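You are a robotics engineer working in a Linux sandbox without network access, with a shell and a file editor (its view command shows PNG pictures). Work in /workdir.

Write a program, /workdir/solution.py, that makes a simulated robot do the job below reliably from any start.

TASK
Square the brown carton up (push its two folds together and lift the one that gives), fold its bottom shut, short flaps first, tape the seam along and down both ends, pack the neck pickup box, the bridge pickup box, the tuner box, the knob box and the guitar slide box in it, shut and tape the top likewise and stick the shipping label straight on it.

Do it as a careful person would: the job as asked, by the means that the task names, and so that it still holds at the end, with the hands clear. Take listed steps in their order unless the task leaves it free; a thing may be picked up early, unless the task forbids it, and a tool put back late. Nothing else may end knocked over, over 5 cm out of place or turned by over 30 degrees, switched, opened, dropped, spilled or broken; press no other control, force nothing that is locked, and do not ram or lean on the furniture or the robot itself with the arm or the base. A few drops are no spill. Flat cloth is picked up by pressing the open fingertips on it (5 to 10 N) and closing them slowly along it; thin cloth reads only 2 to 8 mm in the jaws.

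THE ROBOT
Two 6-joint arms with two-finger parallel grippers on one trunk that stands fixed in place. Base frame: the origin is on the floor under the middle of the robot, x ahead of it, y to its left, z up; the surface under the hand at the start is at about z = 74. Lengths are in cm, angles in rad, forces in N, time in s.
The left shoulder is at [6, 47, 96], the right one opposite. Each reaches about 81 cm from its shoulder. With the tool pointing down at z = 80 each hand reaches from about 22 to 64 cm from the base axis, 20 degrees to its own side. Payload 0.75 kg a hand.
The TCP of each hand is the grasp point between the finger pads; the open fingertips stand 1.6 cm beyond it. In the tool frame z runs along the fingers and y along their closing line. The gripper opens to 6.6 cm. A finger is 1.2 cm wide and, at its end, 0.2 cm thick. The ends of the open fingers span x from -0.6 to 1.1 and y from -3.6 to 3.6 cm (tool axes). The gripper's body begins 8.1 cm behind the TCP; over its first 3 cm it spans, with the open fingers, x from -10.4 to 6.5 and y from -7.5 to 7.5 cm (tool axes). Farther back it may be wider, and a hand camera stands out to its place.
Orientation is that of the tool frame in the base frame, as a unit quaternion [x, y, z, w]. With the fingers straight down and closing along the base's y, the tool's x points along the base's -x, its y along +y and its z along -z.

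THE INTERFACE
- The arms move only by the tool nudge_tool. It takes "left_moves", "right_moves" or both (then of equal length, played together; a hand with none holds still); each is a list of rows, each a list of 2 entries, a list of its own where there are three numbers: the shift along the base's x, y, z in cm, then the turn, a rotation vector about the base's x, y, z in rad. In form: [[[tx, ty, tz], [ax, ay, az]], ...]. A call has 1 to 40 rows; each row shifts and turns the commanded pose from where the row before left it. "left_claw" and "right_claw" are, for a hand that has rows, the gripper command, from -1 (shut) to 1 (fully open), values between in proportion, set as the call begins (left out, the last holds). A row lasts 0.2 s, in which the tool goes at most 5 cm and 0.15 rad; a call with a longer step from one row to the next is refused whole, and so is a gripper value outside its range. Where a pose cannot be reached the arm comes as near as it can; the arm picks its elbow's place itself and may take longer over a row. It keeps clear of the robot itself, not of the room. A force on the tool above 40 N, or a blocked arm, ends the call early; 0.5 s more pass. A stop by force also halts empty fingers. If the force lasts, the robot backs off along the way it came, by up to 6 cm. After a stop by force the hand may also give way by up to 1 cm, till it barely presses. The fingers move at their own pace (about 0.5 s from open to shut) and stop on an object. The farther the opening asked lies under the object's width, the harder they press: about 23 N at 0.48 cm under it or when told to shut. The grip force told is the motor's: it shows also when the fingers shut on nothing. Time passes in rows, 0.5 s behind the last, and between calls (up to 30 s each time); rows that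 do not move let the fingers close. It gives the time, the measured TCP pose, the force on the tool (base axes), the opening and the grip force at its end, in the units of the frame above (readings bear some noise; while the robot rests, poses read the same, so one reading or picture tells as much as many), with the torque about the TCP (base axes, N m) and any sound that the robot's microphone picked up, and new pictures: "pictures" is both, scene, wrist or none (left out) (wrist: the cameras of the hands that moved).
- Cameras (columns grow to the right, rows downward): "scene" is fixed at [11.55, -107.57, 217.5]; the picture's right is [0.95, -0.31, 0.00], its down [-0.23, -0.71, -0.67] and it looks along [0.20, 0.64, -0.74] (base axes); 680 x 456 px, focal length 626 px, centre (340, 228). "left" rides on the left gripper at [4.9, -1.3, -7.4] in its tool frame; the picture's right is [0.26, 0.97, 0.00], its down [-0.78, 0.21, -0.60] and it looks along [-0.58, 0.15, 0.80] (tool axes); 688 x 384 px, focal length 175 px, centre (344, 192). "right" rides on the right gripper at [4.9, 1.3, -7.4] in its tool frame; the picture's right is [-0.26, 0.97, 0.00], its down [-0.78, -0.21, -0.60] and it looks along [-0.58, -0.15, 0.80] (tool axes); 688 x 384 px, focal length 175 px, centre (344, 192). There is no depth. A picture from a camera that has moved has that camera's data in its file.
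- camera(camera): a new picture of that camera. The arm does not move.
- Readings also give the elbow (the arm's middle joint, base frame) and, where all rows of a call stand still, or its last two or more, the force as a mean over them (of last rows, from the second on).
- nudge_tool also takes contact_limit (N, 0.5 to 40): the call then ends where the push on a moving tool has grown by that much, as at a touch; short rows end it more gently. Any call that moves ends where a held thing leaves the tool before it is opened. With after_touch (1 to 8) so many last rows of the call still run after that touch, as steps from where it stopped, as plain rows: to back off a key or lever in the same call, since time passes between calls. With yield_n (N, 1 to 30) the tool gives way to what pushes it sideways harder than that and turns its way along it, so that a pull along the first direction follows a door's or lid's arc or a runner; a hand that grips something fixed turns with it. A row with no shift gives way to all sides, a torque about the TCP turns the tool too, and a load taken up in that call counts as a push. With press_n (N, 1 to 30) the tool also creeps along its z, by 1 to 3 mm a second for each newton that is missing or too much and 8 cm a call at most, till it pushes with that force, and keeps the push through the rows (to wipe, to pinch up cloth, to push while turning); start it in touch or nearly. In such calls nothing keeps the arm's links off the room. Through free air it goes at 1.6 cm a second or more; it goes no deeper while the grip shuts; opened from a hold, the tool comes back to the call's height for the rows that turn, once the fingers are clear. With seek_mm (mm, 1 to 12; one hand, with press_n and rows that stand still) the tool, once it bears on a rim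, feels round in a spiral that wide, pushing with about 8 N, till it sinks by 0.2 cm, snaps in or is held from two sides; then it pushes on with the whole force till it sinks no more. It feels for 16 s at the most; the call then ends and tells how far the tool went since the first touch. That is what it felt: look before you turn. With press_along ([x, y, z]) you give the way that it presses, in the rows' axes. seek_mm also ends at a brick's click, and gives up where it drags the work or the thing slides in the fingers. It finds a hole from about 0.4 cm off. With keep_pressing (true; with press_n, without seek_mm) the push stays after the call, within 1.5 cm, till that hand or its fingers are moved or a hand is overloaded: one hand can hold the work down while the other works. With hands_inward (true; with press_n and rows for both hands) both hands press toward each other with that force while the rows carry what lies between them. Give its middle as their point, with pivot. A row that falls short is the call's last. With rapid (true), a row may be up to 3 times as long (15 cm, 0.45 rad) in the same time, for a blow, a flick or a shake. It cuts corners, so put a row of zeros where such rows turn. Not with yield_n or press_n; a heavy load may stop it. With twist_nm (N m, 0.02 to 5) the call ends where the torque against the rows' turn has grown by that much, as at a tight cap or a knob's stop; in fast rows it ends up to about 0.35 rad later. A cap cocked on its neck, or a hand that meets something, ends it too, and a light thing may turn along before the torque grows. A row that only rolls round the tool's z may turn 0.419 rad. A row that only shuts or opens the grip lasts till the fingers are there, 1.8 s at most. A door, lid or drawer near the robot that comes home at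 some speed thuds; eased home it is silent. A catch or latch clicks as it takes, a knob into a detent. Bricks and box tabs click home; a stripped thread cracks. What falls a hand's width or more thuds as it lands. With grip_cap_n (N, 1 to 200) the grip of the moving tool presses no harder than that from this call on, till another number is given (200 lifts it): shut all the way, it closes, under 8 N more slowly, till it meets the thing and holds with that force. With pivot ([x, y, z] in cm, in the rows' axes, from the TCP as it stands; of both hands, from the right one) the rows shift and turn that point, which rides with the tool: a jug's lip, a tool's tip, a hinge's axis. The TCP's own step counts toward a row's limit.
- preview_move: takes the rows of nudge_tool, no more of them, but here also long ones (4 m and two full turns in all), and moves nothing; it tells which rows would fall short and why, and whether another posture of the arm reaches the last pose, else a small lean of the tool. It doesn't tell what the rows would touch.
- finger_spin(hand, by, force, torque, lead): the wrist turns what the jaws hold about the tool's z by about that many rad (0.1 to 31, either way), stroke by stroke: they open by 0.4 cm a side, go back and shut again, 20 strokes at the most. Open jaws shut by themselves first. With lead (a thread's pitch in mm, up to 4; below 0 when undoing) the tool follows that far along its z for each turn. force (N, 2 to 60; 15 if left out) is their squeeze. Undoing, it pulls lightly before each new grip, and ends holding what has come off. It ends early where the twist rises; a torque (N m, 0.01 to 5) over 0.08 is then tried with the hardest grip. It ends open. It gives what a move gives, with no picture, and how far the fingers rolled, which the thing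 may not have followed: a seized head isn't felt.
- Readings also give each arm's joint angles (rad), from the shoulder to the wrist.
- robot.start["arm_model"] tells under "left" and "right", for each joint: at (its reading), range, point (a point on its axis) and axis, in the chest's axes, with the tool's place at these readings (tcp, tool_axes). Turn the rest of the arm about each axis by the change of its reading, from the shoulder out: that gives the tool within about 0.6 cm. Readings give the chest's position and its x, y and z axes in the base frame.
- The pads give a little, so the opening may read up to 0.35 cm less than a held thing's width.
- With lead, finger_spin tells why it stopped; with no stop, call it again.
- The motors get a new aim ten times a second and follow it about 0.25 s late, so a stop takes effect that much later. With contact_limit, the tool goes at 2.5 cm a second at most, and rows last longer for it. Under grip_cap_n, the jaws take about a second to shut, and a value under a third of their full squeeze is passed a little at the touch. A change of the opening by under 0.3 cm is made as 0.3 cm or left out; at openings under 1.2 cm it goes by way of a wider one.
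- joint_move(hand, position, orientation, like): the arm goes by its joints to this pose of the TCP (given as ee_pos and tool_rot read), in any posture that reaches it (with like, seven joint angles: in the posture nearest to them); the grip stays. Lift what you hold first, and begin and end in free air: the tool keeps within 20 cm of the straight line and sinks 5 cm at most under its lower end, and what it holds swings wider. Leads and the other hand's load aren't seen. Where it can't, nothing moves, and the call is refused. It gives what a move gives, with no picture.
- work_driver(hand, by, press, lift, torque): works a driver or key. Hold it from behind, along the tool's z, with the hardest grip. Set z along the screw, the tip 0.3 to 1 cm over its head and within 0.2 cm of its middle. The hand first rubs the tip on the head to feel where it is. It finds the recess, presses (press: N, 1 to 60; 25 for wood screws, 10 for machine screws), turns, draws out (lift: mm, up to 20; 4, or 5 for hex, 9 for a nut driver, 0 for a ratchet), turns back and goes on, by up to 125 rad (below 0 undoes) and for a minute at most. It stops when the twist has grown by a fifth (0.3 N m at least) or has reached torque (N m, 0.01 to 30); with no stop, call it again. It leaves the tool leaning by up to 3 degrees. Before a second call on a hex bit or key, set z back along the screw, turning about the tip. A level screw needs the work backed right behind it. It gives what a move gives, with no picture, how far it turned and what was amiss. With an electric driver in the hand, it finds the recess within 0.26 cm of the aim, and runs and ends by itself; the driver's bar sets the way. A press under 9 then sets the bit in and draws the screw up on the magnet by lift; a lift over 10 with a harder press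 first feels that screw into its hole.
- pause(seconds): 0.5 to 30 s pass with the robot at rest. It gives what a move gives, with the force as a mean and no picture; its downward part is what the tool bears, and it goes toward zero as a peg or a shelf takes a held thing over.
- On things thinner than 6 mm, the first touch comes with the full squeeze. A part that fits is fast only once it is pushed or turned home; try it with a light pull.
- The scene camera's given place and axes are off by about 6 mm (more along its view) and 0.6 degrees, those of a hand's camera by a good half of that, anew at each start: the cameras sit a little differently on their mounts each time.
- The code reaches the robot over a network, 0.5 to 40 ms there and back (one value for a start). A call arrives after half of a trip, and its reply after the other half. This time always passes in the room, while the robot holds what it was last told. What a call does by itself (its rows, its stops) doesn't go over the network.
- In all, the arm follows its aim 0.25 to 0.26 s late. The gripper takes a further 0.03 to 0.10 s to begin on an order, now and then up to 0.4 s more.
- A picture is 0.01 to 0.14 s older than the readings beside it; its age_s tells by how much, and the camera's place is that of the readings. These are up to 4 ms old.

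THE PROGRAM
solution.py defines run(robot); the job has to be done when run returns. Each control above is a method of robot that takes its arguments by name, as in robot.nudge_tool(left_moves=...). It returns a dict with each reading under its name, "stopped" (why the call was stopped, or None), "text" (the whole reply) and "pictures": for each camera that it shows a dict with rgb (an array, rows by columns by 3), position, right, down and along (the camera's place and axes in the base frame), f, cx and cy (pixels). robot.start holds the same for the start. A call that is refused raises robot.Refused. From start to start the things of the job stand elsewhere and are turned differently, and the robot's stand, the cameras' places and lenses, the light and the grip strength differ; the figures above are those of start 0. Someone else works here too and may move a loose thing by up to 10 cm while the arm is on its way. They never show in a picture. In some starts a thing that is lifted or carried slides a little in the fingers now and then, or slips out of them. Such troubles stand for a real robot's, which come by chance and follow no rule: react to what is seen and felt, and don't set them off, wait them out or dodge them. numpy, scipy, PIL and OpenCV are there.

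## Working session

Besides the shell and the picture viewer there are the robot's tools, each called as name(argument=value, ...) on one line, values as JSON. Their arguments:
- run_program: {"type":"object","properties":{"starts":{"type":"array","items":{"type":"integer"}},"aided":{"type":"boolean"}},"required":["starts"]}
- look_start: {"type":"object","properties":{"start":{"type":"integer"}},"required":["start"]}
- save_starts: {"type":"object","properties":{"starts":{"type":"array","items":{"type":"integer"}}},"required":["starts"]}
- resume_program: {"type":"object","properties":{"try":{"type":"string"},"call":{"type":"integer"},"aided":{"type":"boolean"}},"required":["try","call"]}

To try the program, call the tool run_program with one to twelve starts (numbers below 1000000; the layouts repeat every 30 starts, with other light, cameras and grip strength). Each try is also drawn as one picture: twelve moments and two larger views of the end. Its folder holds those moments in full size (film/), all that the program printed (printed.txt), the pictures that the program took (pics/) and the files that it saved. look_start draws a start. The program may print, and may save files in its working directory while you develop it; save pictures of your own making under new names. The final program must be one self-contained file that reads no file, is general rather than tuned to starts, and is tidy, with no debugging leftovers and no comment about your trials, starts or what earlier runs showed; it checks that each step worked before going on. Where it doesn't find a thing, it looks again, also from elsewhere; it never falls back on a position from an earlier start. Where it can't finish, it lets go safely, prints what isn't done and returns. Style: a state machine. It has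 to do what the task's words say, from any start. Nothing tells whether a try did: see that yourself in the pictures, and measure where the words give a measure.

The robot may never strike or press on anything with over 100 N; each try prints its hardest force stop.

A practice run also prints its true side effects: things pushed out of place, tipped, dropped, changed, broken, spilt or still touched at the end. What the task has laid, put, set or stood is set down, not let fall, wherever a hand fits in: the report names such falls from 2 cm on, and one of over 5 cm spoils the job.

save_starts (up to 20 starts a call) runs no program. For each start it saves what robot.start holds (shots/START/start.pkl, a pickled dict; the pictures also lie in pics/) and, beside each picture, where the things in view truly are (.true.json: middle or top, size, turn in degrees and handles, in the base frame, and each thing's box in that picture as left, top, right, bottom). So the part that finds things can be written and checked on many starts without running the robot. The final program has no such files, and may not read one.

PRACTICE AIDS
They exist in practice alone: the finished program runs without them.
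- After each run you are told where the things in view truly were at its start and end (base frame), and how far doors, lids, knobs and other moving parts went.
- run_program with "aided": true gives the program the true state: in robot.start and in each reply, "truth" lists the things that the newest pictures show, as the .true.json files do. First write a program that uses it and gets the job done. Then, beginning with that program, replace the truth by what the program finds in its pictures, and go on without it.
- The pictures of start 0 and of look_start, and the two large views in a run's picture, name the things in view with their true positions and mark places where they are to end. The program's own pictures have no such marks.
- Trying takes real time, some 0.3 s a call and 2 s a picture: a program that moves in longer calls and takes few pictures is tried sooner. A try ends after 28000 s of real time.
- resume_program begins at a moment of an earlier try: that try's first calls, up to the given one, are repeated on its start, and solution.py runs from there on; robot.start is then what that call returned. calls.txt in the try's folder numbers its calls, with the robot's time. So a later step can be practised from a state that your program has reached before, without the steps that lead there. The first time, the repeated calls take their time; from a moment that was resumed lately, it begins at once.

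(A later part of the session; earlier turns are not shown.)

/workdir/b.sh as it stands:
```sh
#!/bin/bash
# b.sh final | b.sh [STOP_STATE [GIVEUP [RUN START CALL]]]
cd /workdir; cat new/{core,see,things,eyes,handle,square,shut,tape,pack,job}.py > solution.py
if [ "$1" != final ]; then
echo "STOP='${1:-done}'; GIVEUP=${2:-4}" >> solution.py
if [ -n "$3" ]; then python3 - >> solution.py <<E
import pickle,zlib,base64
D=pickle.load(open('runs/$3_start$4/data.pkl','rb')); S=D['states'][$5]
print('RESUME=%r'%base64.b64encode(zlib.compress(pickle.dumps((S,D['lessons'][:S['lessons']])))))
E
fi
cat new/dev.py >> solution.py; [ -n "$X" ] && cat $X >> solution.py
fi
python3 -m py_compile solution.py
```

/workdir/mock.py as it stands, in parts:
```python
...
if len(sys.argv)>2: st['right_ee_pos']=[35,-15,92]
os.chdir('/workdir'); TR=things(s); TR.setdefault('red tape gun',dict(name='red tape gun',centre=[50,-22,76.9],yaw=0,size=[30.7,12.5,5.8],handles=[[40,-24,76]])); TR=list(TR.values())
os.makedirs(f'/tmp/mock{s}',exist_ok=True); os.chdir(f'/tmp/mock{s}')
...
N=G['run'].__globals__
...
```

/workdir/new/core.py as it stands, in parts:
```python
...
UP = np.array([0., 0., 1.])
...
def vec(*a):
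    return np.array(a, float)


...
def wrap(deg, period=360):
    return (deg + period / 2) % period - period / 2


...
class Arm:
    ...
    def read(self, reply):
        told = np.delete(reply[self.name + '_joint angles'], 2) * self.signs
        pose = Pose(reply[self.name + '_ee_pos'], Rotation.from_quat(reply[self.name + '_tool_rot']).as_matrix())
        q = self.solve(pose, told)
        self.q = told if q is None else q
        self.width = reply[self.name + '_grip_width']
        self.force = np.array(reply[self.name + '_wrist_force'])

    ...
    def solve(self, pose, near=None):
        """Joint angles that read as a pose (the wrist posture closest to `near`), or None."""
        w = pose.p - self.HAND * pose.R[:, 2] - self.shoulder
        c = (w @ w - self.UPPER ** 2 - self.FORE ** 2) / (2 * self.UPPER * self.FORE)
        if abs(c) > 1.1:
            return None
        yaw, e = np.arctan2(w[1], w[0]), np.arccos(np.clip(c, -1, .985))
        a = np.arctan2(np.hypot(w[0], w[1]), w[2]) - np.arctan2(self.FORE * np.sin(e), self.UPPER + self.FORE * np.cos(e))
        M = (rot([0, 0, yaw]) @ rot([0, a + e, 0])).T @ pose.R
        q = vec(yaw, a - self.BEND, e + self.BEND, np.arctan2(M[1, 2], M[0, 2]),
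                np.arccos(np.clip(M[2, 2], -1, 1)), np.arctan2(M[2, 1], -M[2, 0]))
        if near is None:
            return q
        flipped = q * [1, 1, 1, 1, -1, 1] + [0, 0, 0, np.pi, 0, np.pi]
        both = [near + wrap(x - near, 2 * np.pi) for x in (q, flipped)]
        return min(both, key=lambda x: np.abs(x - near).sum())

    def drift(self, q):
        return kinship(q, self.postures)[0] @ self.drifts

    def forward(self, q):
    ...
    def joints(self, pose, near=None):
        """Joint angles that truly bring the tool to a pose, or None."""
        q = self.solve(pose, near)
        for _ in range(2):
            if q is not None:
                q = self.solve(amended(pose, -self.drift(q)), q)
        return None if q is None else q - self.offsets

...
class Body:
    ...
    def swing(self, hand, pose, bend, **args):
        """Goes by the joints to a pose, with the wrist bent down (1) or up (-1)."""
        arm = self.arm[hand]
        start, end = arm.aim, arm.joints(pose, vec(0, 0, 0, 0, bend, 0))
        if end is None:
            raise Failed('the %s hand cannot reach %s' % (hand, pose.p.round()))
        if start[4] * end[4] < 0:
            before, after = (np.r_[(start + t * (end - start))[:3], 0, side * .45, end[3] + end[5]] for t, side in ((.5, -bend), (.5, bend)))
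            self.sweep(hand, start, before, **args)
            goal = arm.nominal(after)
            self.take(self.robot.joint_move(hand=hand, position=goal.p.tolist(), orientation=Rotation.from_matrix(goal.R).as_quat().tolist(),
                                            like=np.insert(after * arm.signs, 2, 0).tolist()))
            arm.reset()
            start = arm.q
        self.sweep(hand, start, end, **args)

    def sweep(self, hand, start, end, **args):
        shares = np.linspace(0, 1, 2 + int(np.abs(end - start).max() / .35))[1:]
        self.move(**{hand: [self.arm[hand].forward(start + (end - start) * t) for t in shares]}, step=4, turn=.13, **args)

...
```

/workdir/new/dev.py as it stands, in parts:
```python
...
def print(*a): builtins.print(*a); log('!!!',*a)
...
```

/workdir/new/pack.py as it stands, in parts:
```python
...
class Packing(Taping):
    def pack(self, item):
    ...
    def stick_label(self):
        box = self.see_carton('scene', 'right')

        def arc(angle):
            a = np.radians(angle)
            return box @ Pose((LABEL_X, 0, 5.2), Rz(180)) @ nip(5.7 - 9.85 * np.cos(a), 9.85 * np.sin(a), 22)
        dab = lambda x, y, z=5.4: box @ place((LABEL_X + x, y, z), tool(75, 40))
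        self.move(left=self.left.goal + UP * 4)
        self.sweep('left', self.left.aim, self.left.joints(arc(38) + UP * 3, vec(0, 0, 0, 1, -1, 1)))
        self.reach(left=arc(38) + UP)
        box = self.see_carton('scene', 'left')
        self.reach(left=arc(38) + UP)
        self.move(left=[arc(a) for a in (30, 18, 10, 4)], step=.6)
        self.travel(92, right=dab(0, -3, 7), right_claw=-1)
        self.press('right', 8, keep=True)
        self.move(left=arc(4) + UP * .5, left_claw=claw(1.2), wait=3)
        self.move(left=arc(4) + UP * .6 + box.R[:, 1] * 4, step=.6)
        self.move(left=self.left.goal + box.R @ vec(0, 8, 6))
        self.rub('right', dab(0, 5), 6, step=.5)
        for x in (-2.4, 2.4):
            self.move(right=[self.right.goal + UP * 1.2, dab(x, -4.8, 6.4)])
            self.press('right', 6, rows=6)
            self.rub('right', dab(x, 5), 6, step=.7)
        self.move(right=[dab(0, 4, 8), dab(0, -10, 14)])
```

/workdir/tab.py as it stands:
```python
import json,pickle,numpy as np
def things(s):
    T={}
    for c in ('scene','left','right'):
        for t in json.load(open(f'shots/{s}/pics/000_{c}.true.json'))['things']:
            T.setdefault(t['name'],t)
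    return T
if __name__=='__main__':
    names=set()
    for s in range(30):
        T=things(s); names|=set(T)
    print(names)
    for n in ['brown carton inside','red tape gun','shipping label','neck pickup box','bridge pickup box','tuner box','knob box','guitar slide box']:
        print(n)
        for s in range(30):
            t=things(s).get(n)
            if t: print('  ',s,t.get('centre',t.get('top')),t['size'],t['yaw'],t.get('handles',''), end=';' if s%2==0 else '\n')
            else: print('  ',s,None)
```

```bash
cd /workdir; cat > /tmp/hook1.py <<'E'
_sw=N['Body'].swing
def swing(b,hand,pose,bend,**a):
    A=b.arm[hand]; print('swing',b.state,hand,A.aim,'->',A.joints(pose,np.array([0,0,0,0,bend,0.])),bend)
    return _sw(b,hand,pose,bend,**a)
N['Body'].swing=swing
E
HOOK=/tmp/hook1.py python3 mock.py 0; grep -n "def shift" -A28 old/src_v1/*.py | head -80
```

```text
mock: arms both ['square_up:1684', 'lift_fold:1256'] 2.6
mock: arms both ['square_up:1684', 'lift_fold:1257'] 2.6
swing tape_bottom left [-0.5  0.   1.8 -0.8  1.   1.4] -> [-0.3  0.3  1.9  1.6 -1.1 -0.9] -1
swing tape_bottom right [ 0.4  0.3  1.5  0.9  1.1 -1.5] -> [ 0.3  0.3  1.9  1.6  1.1 -2.2] 1
swing tape_bottom left [-1.2  0.2  2.  -0.6 -0.3  0.5] -> [-1.1  0.3  1.4  0.2  0.8 -0.2] 1
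swing tape_bottom right [-0.2  0.   1.9 -0.6  0.7 -2. ] -> [-0.2  0.5  1.2  1.1  1.3 -0.7] 1
swing tape_bottom right [-0.2  0.5  1.2  1.1  1.3 -0.7] -> [-0.2  0.   2.  -0.6  0.7 -2. ] 1
swing turn_over left [-0.6  0.2  1.6 -1.   1.1  1.7] -> [-1.1  0.5  2.  -0.3 -0.8  0.2] -1
swing turn_over right [-0.2  0.3  2.1 -1.1  0.5 -1.5] -> [0.1 1.  0.9 1.1 2.  1.1] 1
swing open_top left [-0.3  0.4  2.   1.6 -1.2 -0.8] -> [-0.8  0.4  1.3  0.1  1.4 -0.8] 1
swing open_top right [ 0.3  0.4  2.   1.6  1.2 -2.3] -> [ 0.8  0.4  1.3 -0.1  1.4  0.8] 1
swing tape_top left [-0.5  0.1  2.  -1.   0.8  1.7] -> [-0.3  0.5  2.   1.5 -1.1 -0.7] -1
swing tape_top right [ 0.4  0.3  1.7  1.   1.  -1.7] -> [ 0.3  0.5  2.  -1.5 -1.1  0.7] 1
mock: fast joint right ['shift:1429', 'close_in:1412'] [ 59.1 -25.7  91. ] [ 0.4  0.4  1.8 -0.2 -0.  -0.5]
mock: fast joint right ['shift:1429', 'close_in:1412'] [ 55.8 -28.   85.4] [ 0.4  0.4  1.9  0.3  0.  -1.1]
mock: limit right ['tape_bottom:1701', 'shift:1432'] [ 47.9 -24.   84.3] [ 0.1  1.   1.2 -2.1 -1.8  0.9]
mock: limit right ['tape_bottom:1701', 'shift:1433'] [ 48.6 -24.4  83.7] [ 0.1  1.   1.1 -2.1 -1.8  0.9]
mock: limit right ['shift:1435', 'open_out:1421'] [ 49.1 -24.8  83.6] [ 0.1  1.   1.1 -2.1 -1.8  0.9]
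tape_top: the right hand cannot reach [ 52. -29.  93.]
mock: limit right ['let_go:1649'] [ 52.2 -27.   83.2] [ 0.1  1.1  1.  -2.1 -1.8  0.9]
mock: limit right ['let_go:1649'] [ 53.1 -27.9  83.5] [ 0.1  1.1  0.9 -2.1 -1.8  0.9]
swing tape_top left [-1.2  0.5  2.2 -0.3 -0.9  0.1] -> [-0.3 -0.2  1.9 -0.   1.3  0.1] 1
swing tape_top right [-0.   1.2  0.7 -2.1 -1.8  1. ] -> [-0.5 -0.2  2.   0.   1.2 -0. ] 1
swing tape_top left [-0.3 -0.2  1.9 -0.   1.3  0.1] -> [-1.1  0.4  1.6  0.2  0.5 -0.3] 1
swing tape_top right [-0.2  0.   1.9 -0.6  0.7 -2. ] -> [-0.2  0.6  1.3  1.2  1.3 -0.9] 1
swing tape_top right [-0.2  0.6  1.3  1.2  1.3 -0.9] -> [-0.2  0.   2.  -0.6  0.7 -2. ] 1
swing put_label left [-0.6  0.4  1.7 -1.1  1.   1.9] -> [-1.1  0.5  2.  -0.3 -0.7  0.2] -1
swing put_label right [-0.2  0.3  2.1 -1.1  0.5 -1.5] -> [ 0.1  1.   0.9  1.1  2.  -2.1] 1
mock: limit right ['shift:1429', 'close_in:1413'] [ 51.2 -28.1  83.1] [ 0.1  1.2  0.9  1.   1.9 -2.2]
mock: limit right ['shift:1429', 'close_in:1415'] [ 50.4 -27.4  81.9] [ 0.1  1.2  0.9  1.   1.9 -2.2]
mock: limit right ['shift:1429', 'close_in:1415'] [ 50.4 -27.4  81.9] [ 0.1  1.2  0.9  1.   1.9 -2.2]
swing put_label left [-0.1  0.1  2.5  1.3 -1.1 -0.6] -> [-0.3  0.3  2.3 -0.3 -0.6  1.7] -1
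swing put_label left [-0.2  0.   2.7  1.3 -1.   1.1] -> [-0.3 -0.2  1.9 -0.   1.3  0.1] 1
END done {'tape_top': 1}
mock ok 486 calls 1021 s
old/src_v1/shut.py:88:    def shift(self, to, lift=2.5, rest=0., squeeze=1.8):
old/src_v1/shut.py-89-        F = level(self.see_box())
old/src_v1/shut.py-90-        end = to + UP * (F.p[2] - TABLE)
old/src_v1/shut.py-91-        both = lambda *frames: {h: [f @ clasp(h, -squeeze) for f in frames] for h in HANDS}
old/src_v1/shut.py-92-        self.close_in(lambda out: {h: F @ clasp(h, out) for h in HANDS}, F, squeeze, 6.6)
old/src_v1/shut.py-93-        self.move(**both(F + UP * lift), step=.6, free=False); self.st('lifted', F)
old/src_v1/shut.py-94-        self.move(**both(*[F.toward(end, t) + UP * lift for t in np.linspace(0, 1, 6)]), step=1, turn=.06, free=False); self.K = end @ Pose(R=Rz(-90)); self.st('over', end)
old/src_v1/shut.py-95-        self.move(**both(end + UP * rest), step=.5, free=False); self.st('down', end)
old/src_v1/shut.py-96-        self.open_out(end)
old/src_v1/shut.py-97-
old/src_v1/shut.py-98-    def flip(self, to, squeeze=1.8):
old/src_v1/shut.py-99-        F = level(self.see_box())
old/src_v1/shut.py-100-        start, end = F + UP * .4, to + UP * (ON_BOTTOM - .6)
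old/src_v1/shut.py-101-
old/src_v1/shut.py-102-        def pair(G, angle, out=-squeeze):
old/src_v1/shut.py-103-            turn = Ry(180 - angle)
old/src_v1/shut.py-104-            left = clasp('left', out, 0, np.interp(angle, (0, 180), (9, 14))) + turn @ vec(0, 0, 3)
old/src_v1/shut.py-105-            right = Pose(R=turn) @ clasp('right', out, 1.3, np.interp(angle, (0, 90, 180), (-16, -6, 16)))
old/src_v1/shut.py-106-            return {'left': G @ left, 'right': G @ right}
old/src_v1/shut.py-107-        both = lambda *steps: {h: [pair(*a)[h] for a in steps] for h in HANDS}
old/src_v1/shut.py-108-        self.close_in(lambda out: pair(start, 0, out), F, squeeze, 0)
old/src_v1/shut.py-109-        a, b = (G + UP * (TABLE + 18 - G.p[2]) for G in (start, end))
old/src_v1/shut.py-110-        self.move(**both((a, 0)), step=.8, free=False); self.st('lifted', F)
old/src_v1/shut.py-111-        self.move(**both(*[(a.toward(b, t), 0) for t in np.linspace(0, 1, 6)]), step=1.2, turn=.06, free=False); self.st('over', end)
old/src_v1/shut.py-112-        for k in (0, 90):
old/src_v1/shut.py-113-            self.move(**both(*[(b, k + t) for t in np.linspace(0, 90, 7)]), turn=.07, free=False); self.K = end @ Pose(R=Rz(-90)); self.st('turned', end)
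old/src_v1/shut.py-114-        self.move(**both((end + UP * 2.5, 180)), step=1, free=False); self.st('low', end)
old/src_v1/shut.py-115-        self.move(**both((end, 180)), step=.4, free=False); self.st('down', end)
old/src_v1/shut.py-116-        self.open_out(end + UP * .6)
--
old/src_v1/xbase.py:74:def shift(b,step=1.,kw={},**D):
old/src_v1/xbase.py-75-    return b.go(**{h:(b.cmd[h][0]+np.array(d,float),None) for h,d in D.items()},step=step,**kw)
old/src_v1/xbase.py-76-Z=[[0,0,0],[0,0,0]]
old/src_v1/xbase.py-77-def raw(b,**kw):
old/src_v1/xbase.py-78-    o=b.r.nudge_tool(**kw); b.upd(o)
old/src_v1/xbase.py-79-    if o['stopped']: print('STOP',o['stopped'])
old/src_v1/xbase.py-80-    extra=[l for l in o['text'].split('\n') if not l.startswith(('left_','right_','time_s','chest','left joints','right joints','truth'))]
old/src_v1/xbase.py-81-    if extra: print('  TXT',extra)
old/src_v1/xbase.py-82-    return o
old/src_v1/xbase.py-83-def sync(b,*hs):
old/src_v1/xbase.py-84-    for h in hs: b.cmd[h]=b.pose(h)
old/src_v1/xbase.py-85-def pt(p,R,off): return (np.array(p,float)-R@np.array(off,float),R)
old/src_v1/xbase.py-86-def at(b,h,off):
old/src_v1/xbase.py-87-    p,R=b.pose(h); return p+R@np.array(off,float)
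old/src_v1/xbase.py-88-def touch(b,h,d,lim=4,**kw):
old/src_v1/xbase.py-89-    n=int(np.ceil(np.linalg.norm(d)/.25))
old/src_v1/xbase.py-90-    return b.go(**{h:(b.cmd[h][0]+np.array(d,float),None)},step=.25,contact_limit=lim,**kw)
old/src_v1/xbase.py-91-W=np.array([0,0,1.])
old/src_v1/xbase.py-92-def keep(b,run,call):
old/src_v1/xbase.py-93-    L=pickle.load(open('/workdir/runs/%s/calls.pkl'%run,'rb'))
old/src_v1/xbase.py-94-    for c,o in L:
old/src_v1/xbase.py-95-        if abs(o['time_s']-b.last['time_s'])<.06: b.cmd=dict(c); return
old/src_v1/xbase.py-96-    print('no match')
old/src_v1/xbase.py-97-def feel(b,h,d,lim=7,run=1.2):
old/src_v1/xbase.py-98-    d=np.array(d,float); n=d/np.linalg.norm(d)
old/src_v1/xbase.py-99-    shift(b,**{h:n*run},step=.6)
old/src_v1/xbase.py-100-    return touch(b,h,d-n*run,lim)
```

```bash
cd /workdir; python3 - <<'E'
p='new/core.py'; s=open(p).read()
s=s.replace('''        if near is None:
            return q
        flipped = q * [1, 1, 1, 1, -1, 1] + [0, 0, 0, np.pi, 0, np.pi]
        both = [near + wrap(x - near, 2 * np.pi) for x in (q, flipped)]
        return min(both, key=lambda x: np.abs(x - near).sum())
''','''        if near is None:
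            return q
        return min((near + wrap(x - near, 2 * np.pi) for x in (q, self.flipped(q))), key=lambda x: np.abs(x - near).sum())

    @staticmethod
    def flipped(q):
        """The posture with the same pose and the wrist bent the other way."""
        return wrap(q * [1, 1, 1, 1, -1, 1] + [0, 0, 0, np.pi, 0, np.pi], 2 * np.pi)
''')
s=s.replace('''        start, end = arm.aim, arm.joints(pose, vec(0, 0, 0, 0, bend, 0))
        if end is None:
''','''        start, end = arm.aim, arm.solve(pose)
        end = end if end is None else arm.joints(pose, end if bend > 0 else arm.flipped(end))
        if end is None:
''')
open(p,'w').write(s)
p='new/pack.py'; s=open(p).read()
s=s.replace("self.sweep('left', self.left.aim, self.left.joints(arc(38) + UP * 3, vec(0, 0, 0, 1, -1, 1)))","self.swing('left', arc(38) + UP * 3, -1)")
open(p,'w').write(s)
E
./b.sh; for s in 0 4 6 10; do echo "== $s"; OFF='(-2,2,-9)' python3 mock.py $s | grep -v lift_fold; done
```

```text
== 0
mock: limit right ['shift:1433', 'close_in:1417'] [ 51.2 -28.1  83.1] [ 0.1  1.2  0.9  1.   1.9 -2.2]
mock: limit right ['shift:1433', 'close_in:1419'] [ 50.4 -27.4  81.9] [ 0.1  1.2  0.9  1.   1.9 -2.2]
mock: limit right ['shift:1433', 'close_in:1419'] [ 50.4 -27.4  81.9] [ 0.1  1.2  0.9  1.   1.9 -2.2]
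END done {}
mock ok 476 calls 996 s
== 4
CRASH Traceback (most recent call last):
  File "/workdir/solution.py", line 1859, in run
    try: b.work()
         ~~~~~~^^
  File "/workdir/solution.py", line 1634, in work
    self.state = getattr(self, self.state)() or self.STATES[self.STATES.index(self.state) + 1]
                 ~~~~~~~~~~~~~~~~~~~~~~~~~^^
  File "/workdir/solution.py", line 1844, in state
    try: return inner(b)
                ~~~~~^^^
  File "/workdir/solution.py", line 1661, in survey
    if not self.pick_out(thing, views):
           ~~~~~~~~~~~~~^^^^^^^^^^^^^^
CRASH ing.shape, thing.guesses(views), thing.spread, views)
  File "/workdir/solution.py", line 1811, in best_fit
    log('see',head,own.name[:6],x,'d%s %.0f t%.0f z%.1f'%(x[:2]-t['centre'][:2],wrap(x[2]-t['yaw'],180),t['tilt'],t['centre'][2]-TABLE-own.height) if t else '')
                                                                                                        ~^^^^^^^^
KeyError: 'tilt'

END survey {}
mock ok 2 calls 7 s
== 6
mock: limit right ['shift:1433', 'close_in:1417'] [ 51.2 -28.1  83.1] [ 0.1  1.2  0.9  1.   1.9 -2.2]
mock: limit right ['shift:1433', 'close_in:1419'] [ 50.4 -27.4  81.9] [ 0.1  1.2  0.9  1.   1.9 -2.2]
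mock: limit right ['shift:1433', 'close_in:1419'] [ 50.4 -27.4  81.9] [ 0.1  1.2  0.9  1.   1.9 -2.2]
END done {}
mock ok 481 calls 1009 s
== 10
mock: limit left ['move_aside:1165', 'pick:1129'] [61.3 17.4 76.7] [-0.4  1.1  0.7 -0.2  1.2  1.2]
mock: limit left ['move_aside:1165', 'pick:1130'] [61.3 17.2 75.7] [-0.4  1.2  0.6 -0.2  1.2  1.2]
mock: limit right ['shift:1433', 'close_in:1417'] [ 51.2 -28.1  83.1] [ 0.1  1.2  0.9  1.   1.9 -2.2]
mock: limit right ['shift:1433', 'close_in:1419'] [ 50.4 -27.4  81.9] [ 0.1  1.2  0.9  1.   1.9 -2.2]
mock: limit right ['shift:1433', 'close_in:1419'] [ 50.4 -27.4  81.9] [ 0.1  1.2  0.9  1.   1.9 -2.2]
END done {}
mock ok 482 calls 999 s
```

```bash
cd /workdir; sed -i "s/size=\[30.7,12.5,5.8\],handles/tilt=0,size=[30.7,12.5,5.8],handles/" mock.py; ./b.sh done 1
```

```text
(no output)
```

run_program(starts=[0,3,7,12], aided=true)

```text
start 0: the program ran to its end; ended at 1039 s after 652 calls; force stops 0; side effects: none; picture: runs/109_start0/film.png
truly, at the start (base frame, cm): neck pickup box middle [37.0, 30.8, 75.8], turned -94.0 degrees; brown carton inside top [44.1, 16.1, 82.3], turned -85.0 degrees; bridge pickup box middle [45.2, 35.9, 75.8], turned 108.0 degrees; tuner box middle [42.2, 47.8, 75.7], turned 68.0 degrees; knob box middle [52.7, 52.9, 75.3], turned -149.0 degrees; guitar slide box middle [56.1, -40.3, 75.5], turned -136.0 degrees; shipping label middle [62.1, 35.0, 81.5], turned -97.0 degrees; brown carton back bottom flap middle [40.8, -0.3, 75.1], turned to 0.0 degrees (shut 90.0, open 0.0); brown carton back wall middle [49.9, 0.5, 75.1], turned to 178.0 degrees (shut 90.0, open 0.0); brown carton front bottom flap middle [39.5, 15.7, 74.2], turned to 0.0 degrees (shut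 90.0, open 0.0); brown carton left bottom flap middle [39.6, 18.7, 74.8], turned to 0.0 degrees (shut 90.0, open 0.0); brown carton back top flap middle [59.0, 1.2, 75.1], turned to 0.0 degrees (shut 90.0, open 0.0); brown carton left wall middle [48.3, 19.4, 74.8], turned to 2.0 degrees (shut 90.0, open 0.0); red tape gun middle [50.7, -21.4, 76.9], turned 6.0 degrees; brown carton front top flap middle [57.7, 17.2, 74.2], turned to 0.0 degrees (shut 90.0, open 0.0); brown carton left top flap middle [57.0, 20.2, 74.8], turned to 0.0 degrees (shut 90.0, open 0.0)
truly, at the end (base frame, cm): shipping label middle [40.0, 17.9, 84.5], turned -172.0 degrees; brown carton left top flap middle [42.6, 24.9, 83.9], turned to 89.8 degrees (shut 90.0, open 0.0); brown carton left wall middle [42.0, 29.0, 79.2], turned to 89.7 degrees (shut 90.0, open 0.0); brown carton back top flap middle [39.6, 17.3, 84.3], turned to 90.0 degrees (shut 90.0, open 0.0); brown carton front top flap middle [47.7, 18.5, 84.3], turned to 90.1 degrees (shut 90.0, open 0.0); brown carton back wall middle [35.6, 16.7, 79.2], turned to 90.3 degrees (shut 90.0, open 0.0); brown carton right top flap middle [44.7, 10.9, 83.9], turned to 89.8 degrees (shut 90.0, open 0.0); brown carton right wall middle [45.3, 6.8, 79.2], turned to 89.7 degrees (shut 90.0, open 0.0); label feeder middle [64.6, 34.7, 77.7], turned -97.0 degrees
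truly, parts that move: brown carton back bottom flap turns from 90 (shut) to 0 (open) degrees: 0 at the start, 0 to 90.3 on the way, 90 at the end; brown carton back wall turns from 90 (shut) to 0 (open) degrees: 178 at the start, 45 to 178 on the way, 90.3 at the end; brown carton front bottom flap turns from 90 (shut) to 0 (open) degrees: 0 at the start, -0.1 to 90.3 on the way, 90 at the end; brown carton left bottom flap turns from 90 (shut) to 0 (open) degrees: 0 at the start, -21.5 to 106.9 on the way, 89.7 at the end; brown carton back top flap turns from 90 (shut) to 0 (open) degrees: 0 at the start, -94.8 to 90.3 on the way, 90 at the end; brown carton left wall turns from 90 (shut) to 0 (open) degrees: 2 at the start, 2 to 90.8 on the way, 89.7 at the end; brown carton front top flap turns from 90 (shut) to 0 (open) degrees: 0 at the start, -101.7 to 90.3 on the way, 90.1 at the end; brown carton left top flap turns from 90 (shut) to 0 (open) degrees: 0 at the start, -74.5 to 102.5 on the way, 89.8 at the end
END done {}

start 3: the program ran to its end; ended at 539 s after 328 calls; force stops 0; side effects: none; picture: runs/109_start3/film.png
truly, at the start (base frame, cm): brown carton middle [43.2, 10.2, 74.2], turned -77.0 degrees; neck pickup box middle [36.5, 30.8, 75.8], turned 98.0 degrees; brown carton inside top [38.8, 9.2, 82.3], turned -77.0 degrees; bridge pickup box middle [51.2, 33.0, 75.8], turned -96.0 degrees; tuner box middle [40.3, 42.0, 75.7], turned 13.0 degrees; knob box middle [44.1, 52.0, 75.3], turned 49.0 degrees; guitar slide box middle [44.0, -39.5, 75.5], turned 65.0 degrees; shipping label middle [61.5, 40.8, 81.5], turned -79.0 degrees; brown carton back bottom flap middle [37.9, -7.4, 75.1], turned to 0.0 degrees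 (shut 90.0, open 0.0); brown carton front bottom flap middle [34.3, 8.1, 74.2], turned to 0.0 degrees (shut 90.0, open 0.0); brown carton left bottom flap middle [34.0, 11.2, 74.8], turned to 0.0 degrees (shut 90.0, open 0.0); brown carton back wall middle [46.8, -5.4, 75.1], turned to 178.0 degrees (shut 90.0, open 0.0); brown carton left wall middle [42.5, 13.1, 74.8], turned to 2.0 degrees (shut 90.0, open 0.0); brown carton left top flap middle [51.0, 15.1, 74.8], turned to 0.0 degrees (shut 90.0, open 0.0); brown carton back top flap middle [55.7, -3.4, 75.1], turned to 0.0 degrees (shut 90.0, open 0.0); brown carton front top flap middle [52.1, 12.2, 74.2], turned to 0.0 degrees (shut 90.0, open 0.0)
truly, at the end (base frame, cm): brown carton middle [35.6, -21.0, 87.1], turned -54.0 degrees; neck pickup box middle [36.5, 30.8, 75.8], turned 98.0 degrees; brown carton inside top [42.2, -16.1, 91.6], turned -54.0 degrees; bridge pickup box middle [51.2, 33.0, 75.8], turned -96.0 degrees; tuner box middle [40.3, 42.0, 75.7], turned 13.0 degrees; knob box middle [44.1, 52.0, 75.3], turned 49.0 degrees; guitar slide box middle [44.0, -39.5, 75.5], turned 65.0 degrees; shipping label middle [61.5, 40.8, 81.5], turned -79.0 degrees; red tape gun middle [51.9, -63.8, 76.9], turned -50.0 degrees; brown carton left wall middle [35.6, -7.2, 87.1], turned to 89.7 degrees (shut 90.0, open 0.0); brown carton left bottom flap middle [38.0, -10.4, 91.8], turned to 90.0 degrees (shut 90.0, open 0.0); brown carton back bottom flap middle [45.6, -13.7, 92.2], turned to 90.3 degrees (shut 90.0, open 0.0); brown carton back wall middle [48.8, -11.3, 87.1], turned to 90.3 degrees (shut 90.0, open 0.0); brown carton left top flap middle [35.6, -7.2, 78.4], turned to 0.0 degrees (shut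 90.0, open 0.0); brown carton front bottom flap middle [38.9, -18.6, 92.2], turned to 90.2 degrees (shut 90.0, open 0.0); brown carton back top flap middle [48.8, -11.3, 78.0], turned to -0.0 degrees (shut 90.0, open 0.0)
truly, parts that move: brown carton back bottom flap turns from 90 (shut) to 0 (open) degrees: 0 at the start, 0 to 90.3 on the way, 90.3 at the end; brown carton front bottom flap turns from 90 (shut) to 0 (open) degrees: 0 at the start, -0.1 to 90.3 on the way, 90.2 at the end; brown carton left bottom flap turns from 90 (shut) to 0 (open) degrees: 0 at the start, -22.3 to 106.1 on the way, 90 at the end; brown carton back wall turns from 90 (shut) to 0 (open) degrees: 178 at the start, 45 to 178 on the way, 90.3 at the end; brown carton left wall turns from 90 (shut) to 0 (open) degrees: 2 at the start, 2 to 91.7 on the way, 89.7 at the end; brown carton left top flap turns from 90 (shut) to 0 (open) degrees: 0 at the start, 0 to 0 on the way, 0 at the end; brown carton back top flap turns from 90 (shut) to 0 (open) degrees: 0 at the start, 0 to 4.9 on the way, -0 at the end; brown carton front top flap turns from 90 (shut) to 0 (open) degrees: 0 at the start, -6.3 to 0.9 on the way, 0.5 at the end
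tape_bottom: the tape does not hold the flaps
END tape_bottom {'tape_bottom': 1}

start 7: the program ran to its end; ended at 259 s after 168 calls; force stops 0; side effects: ship carton is still touched; ship carton right bottom is still touched; ship carton front bottom is still touched; ship carton left bottom is still touched; picture: runs/109_start7/film.png
truly, at the start (base frame, cm): neck pickup box middle [34.3, 33.8, 75.8], turned -113.0 degrees; brown carton inside top [44.3, 14.0, 82.3], turned -90.0 degrees; bridge pickup box middle [49.5, 39.4, 75.8], turned 130.0 degrees; tuner box middle [37.9, 51.3, 75.7], turned 65.0 degrees; knob box middle [52.6, 52.6, 75.3], turned -135.0 degrees; guitar slide box middle [56.0, -43.1, 75.5], turned 74.0 degrees; shipping label middle [59.3, 38.0, 81.5], turned -90.0 degrees; brown carton back bottom flap middle [39.7, -2.0, 75.1], turned to 0.0 degrees (shut 90.0, open 0.0); brown carton right bottom flap middle [40.1, -5.0, 74.5], turned to -0.0 degrees (shut 90.0, open 0.0); brown carton front bottom flap middle [39.7, 14.0, 74.2], turned to 0.0 degrees (shut 90.0, open 0.0); brown carton left bottom flap middle [40.1, 17.0, 74.8], turned to 0.0 degrees (shut 90.0, open 0.0); brown carton back wall middle [48.8, -2.0, 75.1], turned to 178.0 degrees (shut 90.0, open 0.0); brown carton right wall middle [48.8, -5.0, 74.5], turned to 2.0 degrees (shut 90.0, open 0.0); brown carton left wall middle [48.8, 17.0, 74.8], turned to 2.0 degrees (shut 90.0, open 0.0); brown carton back top flap middle [57.9, -2.0, 75.1], turned to 0.0 degrees (shut 90.0, open 0.0); brown carton right top flap middle [57.5, -5.0, 74.5], turned to -0.0 degrees (shut 90.0, open 0.0)
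truly, at the end (base frame, cm): brown carton middle [49.4, 7.2, 87.1], turned -92.0 degrees; neck pickup box middle [34.3, 33.8, 75.8], turned -113.0 degrees; bridge pickup box middle [49.5, 39.4, 75.8], turned 130.0 degrees; tuner box middle [37.9, 51.3, 75.7], turned 65.0 degrees; knob box middle [52.6, 52.6, 75.3], turned -135.0 degrees; guitar slide box middle [56.0, -43.1, 75.5], turned 74.0 degrees; shipping label middle [59.3, 38.0, 81.5], turned -90.0 degrees; brown carton right bottom flap middle [57.3, -0.1, 91.8], turned to 89.9 degrees (shut 90.0, open 0.0); brown carton right wall middle [57.2, -4.2, 87.1], turned to 90.7 degrees (shut 90.0, open 0.0); brown carton left bottom flap middle [57.9, 14.1, 92.0], turned to 87.6 degrees (shut 90.0, open 0.0); brown carton front bottom flap middle [52.1, 7.1, 95.3], turned to 40.8 degrees (shut 90.0, open 0.0); brown carton left wall middle [58.1, 18.1, 87.1], turned to 90.7 degrees (shut 90.0, open 0.0); brown carton back bottom flap middle [62.8, 6.9, 95.0], turned to 46.9 degrees (shut 90.0, open 0.0); brown carton back wall middle [65.8, 6.7, 87.1], turned to 89.3 degrees (shut 90.0, open 0.0); brown carton right top flap middle [57.1, -4.2, 78.4], turned to -0.0 degrees (shut 90.0, open 0.0); brown carton left top flap middle [58.0, 18.1, 78.4], turned to 0.0 degrees (shut 90.0, open 0.0)
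truly, parts that move: brown carton back bottom flap turns from 90 (shut) to 0 (open) degrees: 0 at the start, -1.1 to 90 on the way, 46.9 at the end; brown carton right bottom flap turns from 90 (shut) to 0 (open) degrees: -0 at the start, -21.3 to 102.4 on the way, 89.9 at the end; brown carton front bottom flap turns from 90 (shut) to 0 (open) degrees: 0 at the start, -3.9 to 47.5 on the way, 40.8 at the end; brown carton left bottom flap turns from 90 (shut) to 0 (open) degrees: 0 at the start, -24.8 to 105.8 on the way, 87.6 at the end; brown carton back wall turns from 90 (shut) to 0 (open) degrees: 178 at the start, 45 to 178 on the way, 89.3 at the end; brown carton right wall turns from 90 (shut) to 0 (open) degrees: 2 at the start, 2 to 135 on the way, 90.7 at the end; brown carton left wall turns from 90 (shut) to 0 (open) degrees: 2 at the start, 2 to 92.1 on the way, 90.7 at the end; brown carton back top flap turns from 90 (shut) to 0 (open) degrees: 0 at the start, -0.9 to 2.9 on the way, -0.9 at the end
fold_bottom: stopped in row 5 (left hand): the arm was blocked; the commanded pose is now the measured one
END fold_bottom {'fold_bottom': 1}

start 12: the program ran to its end; ended at 562 s after 342 calls; force stops 0; side effects: none; picture: runs/109_start12/film.png
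truly, at the start (base frame, cm): neck pickup box middle [37.3, 36.0, 75.8], turned 102.0 degrees; brown carton inside top [48.0, 19.0, 82.3], turned -100.0 degrees; bridge pickup box middle [48.6, 43.7, 75.8], turned -38.0 degrees; tuner box middle [47.7, 57.3, 75.7], turned 120.0 degrees; knob box middle [58.5, 57.6, 75.3], turned 130.0 degrees; guitar slide box middle [57.4, -33.6, 75.5], turned -144.0 degrees; shipping label middle [63.1, 42.3, 81.5], turned -94.0 degrees; brown carton back bottom flap middle [40.7, 4.0, 75.1], turned to 0.0 degrees (shut 90.0, open 0.0); brown carton right bottom flap middle [40.6, 1.0, 74.5], turned to -0.0 degrees (shut 90.0, open 0.0); brown carton back wall middle [49.7, 2.5, 75.1], turned to 178.0 degrees (shut 90.0, open 0.0); brown carton right wall middle [49.2, -0.5, 74.5], turned to 2.0 degrees (shut 90.0, open 0.0); brown carton front bottom flap middle [43.4, 19.8, 74.2], turned to 0.0 degrees (shut 90.0, open 0.0); brown carton left bottom flap middle [44.3, 22.7, 74.8], turned to 0.0 degrees (shut 90.0, open 0.0); red tape gun middle [48.1, -16.8, 76.9], turned 1.0 degrees; brown carton left wall middle [52.9, 21.2, 74.8], turned to 2.0 degrees (shut 90.0, open 0.0); brown carton back top flap middle [58.7, 0.9, 75.1], turned to 0.0 degrees (shut 90.0, open 0.0)
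truly, at the end (base frame, cm): brown carton middle [34.6, -21.5, 87.1], turned -53.0 degrees; neck pickup box middle [37.3, 36.0, 75.8], turned 102.0 degrees; brown carton inside top [41.1, -16.7, 91.6], turned -53.0 degrees; bridge pickup box middle [48.6, 43.7, 75.8], turned -38.0 degrees; tuner box middle [47.7, 57.3, 75.7], turned 120.0 degrees; knob box middle [58.5, 57.6, 75.3], turned 130.0 degrees; guitar slide box middle [57.9, -37.8, 75.5], turned -178.0 degrees; shipping label middle [63.1, 42.3, 81.5], turned -94.0 degrees; red tape gun middle [51.0, -64.6, 76.9], turned -52.0 degrees; brown carton left wall middle [34.5, -7.7, 87.1], turned to 89.7 degrees (shut 90.0, open 0.0); brown carton left bottom flap middle [36.9, -11.0, 91.8], turned to 90.0 degrees (shut 90.0, open 0.0); brown carton back bottom flap middle [44.5, -14.3, 92.2], turned to 90.3 degrees (shut 90.0, open 0.0); brown carton back wall middle [47.7, -11.8, 87.1], turned to 90.3 degrees (shut 90.0, open 0.0); brown carton left top flap middle [34.5, -7.7, 78.4], turned to 0.0 degrees (shut 90.0, open 0.0); brown carton front bottom flap middle [37.8, -19.1, 92.2], turned to 90.2 degrees (shut 90.0, open 0.0); brown carton back top flap middle [47.6, -11.9, 78.0], turned to 2.0 degrees (shut 90.0, open 0.0)
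truly, parts that move: brown carton back bottom flap turns from 90 (shut) to 0 (open) degrees: 0 at the start, 0 to 90.3 on the way, 90.3 at the end; brown carton right bottom flap turns from 90 (shut) to 0 (open) degrees: -0 at the start, -23.2 to 104.5 on the way, 90 at the end; brown carton back wall turns from 90 (shut) to 0 (open) degrees: 178 at the start, 45 to 178 on the way, 90.3 at the end; brown carton right wall turns from 90 (shut) to 0 (open) degrees: 2 at the start, 2 to 135 on the way, 89.7 at the end; brown carton front bottom flap turns from 90 (shut) to 0 (open) degrees: 0 at the start, -0.1 to 90.3 on the way, 90.2 at the end; brown carton left bottom flap turns from 90 (shut) to 0 (open) degrees: 0 at the start, -23.5 to 108.8 on the way, 90 at the end; brown carton left wall turns from 90 (shut) to 0 (open) degrees: 2 at the start, 2 to 90.8 on the way, 89.7 at the end; brown carton back top flap turns from 90 (shut) to 0 (open) degrees: 0 at the start, -0.3 to 2.2 on the way, 2 at the end
tape_bottom: the tape does not hold the flaps
END tape_bottom {'tape_bottom': 1}
```

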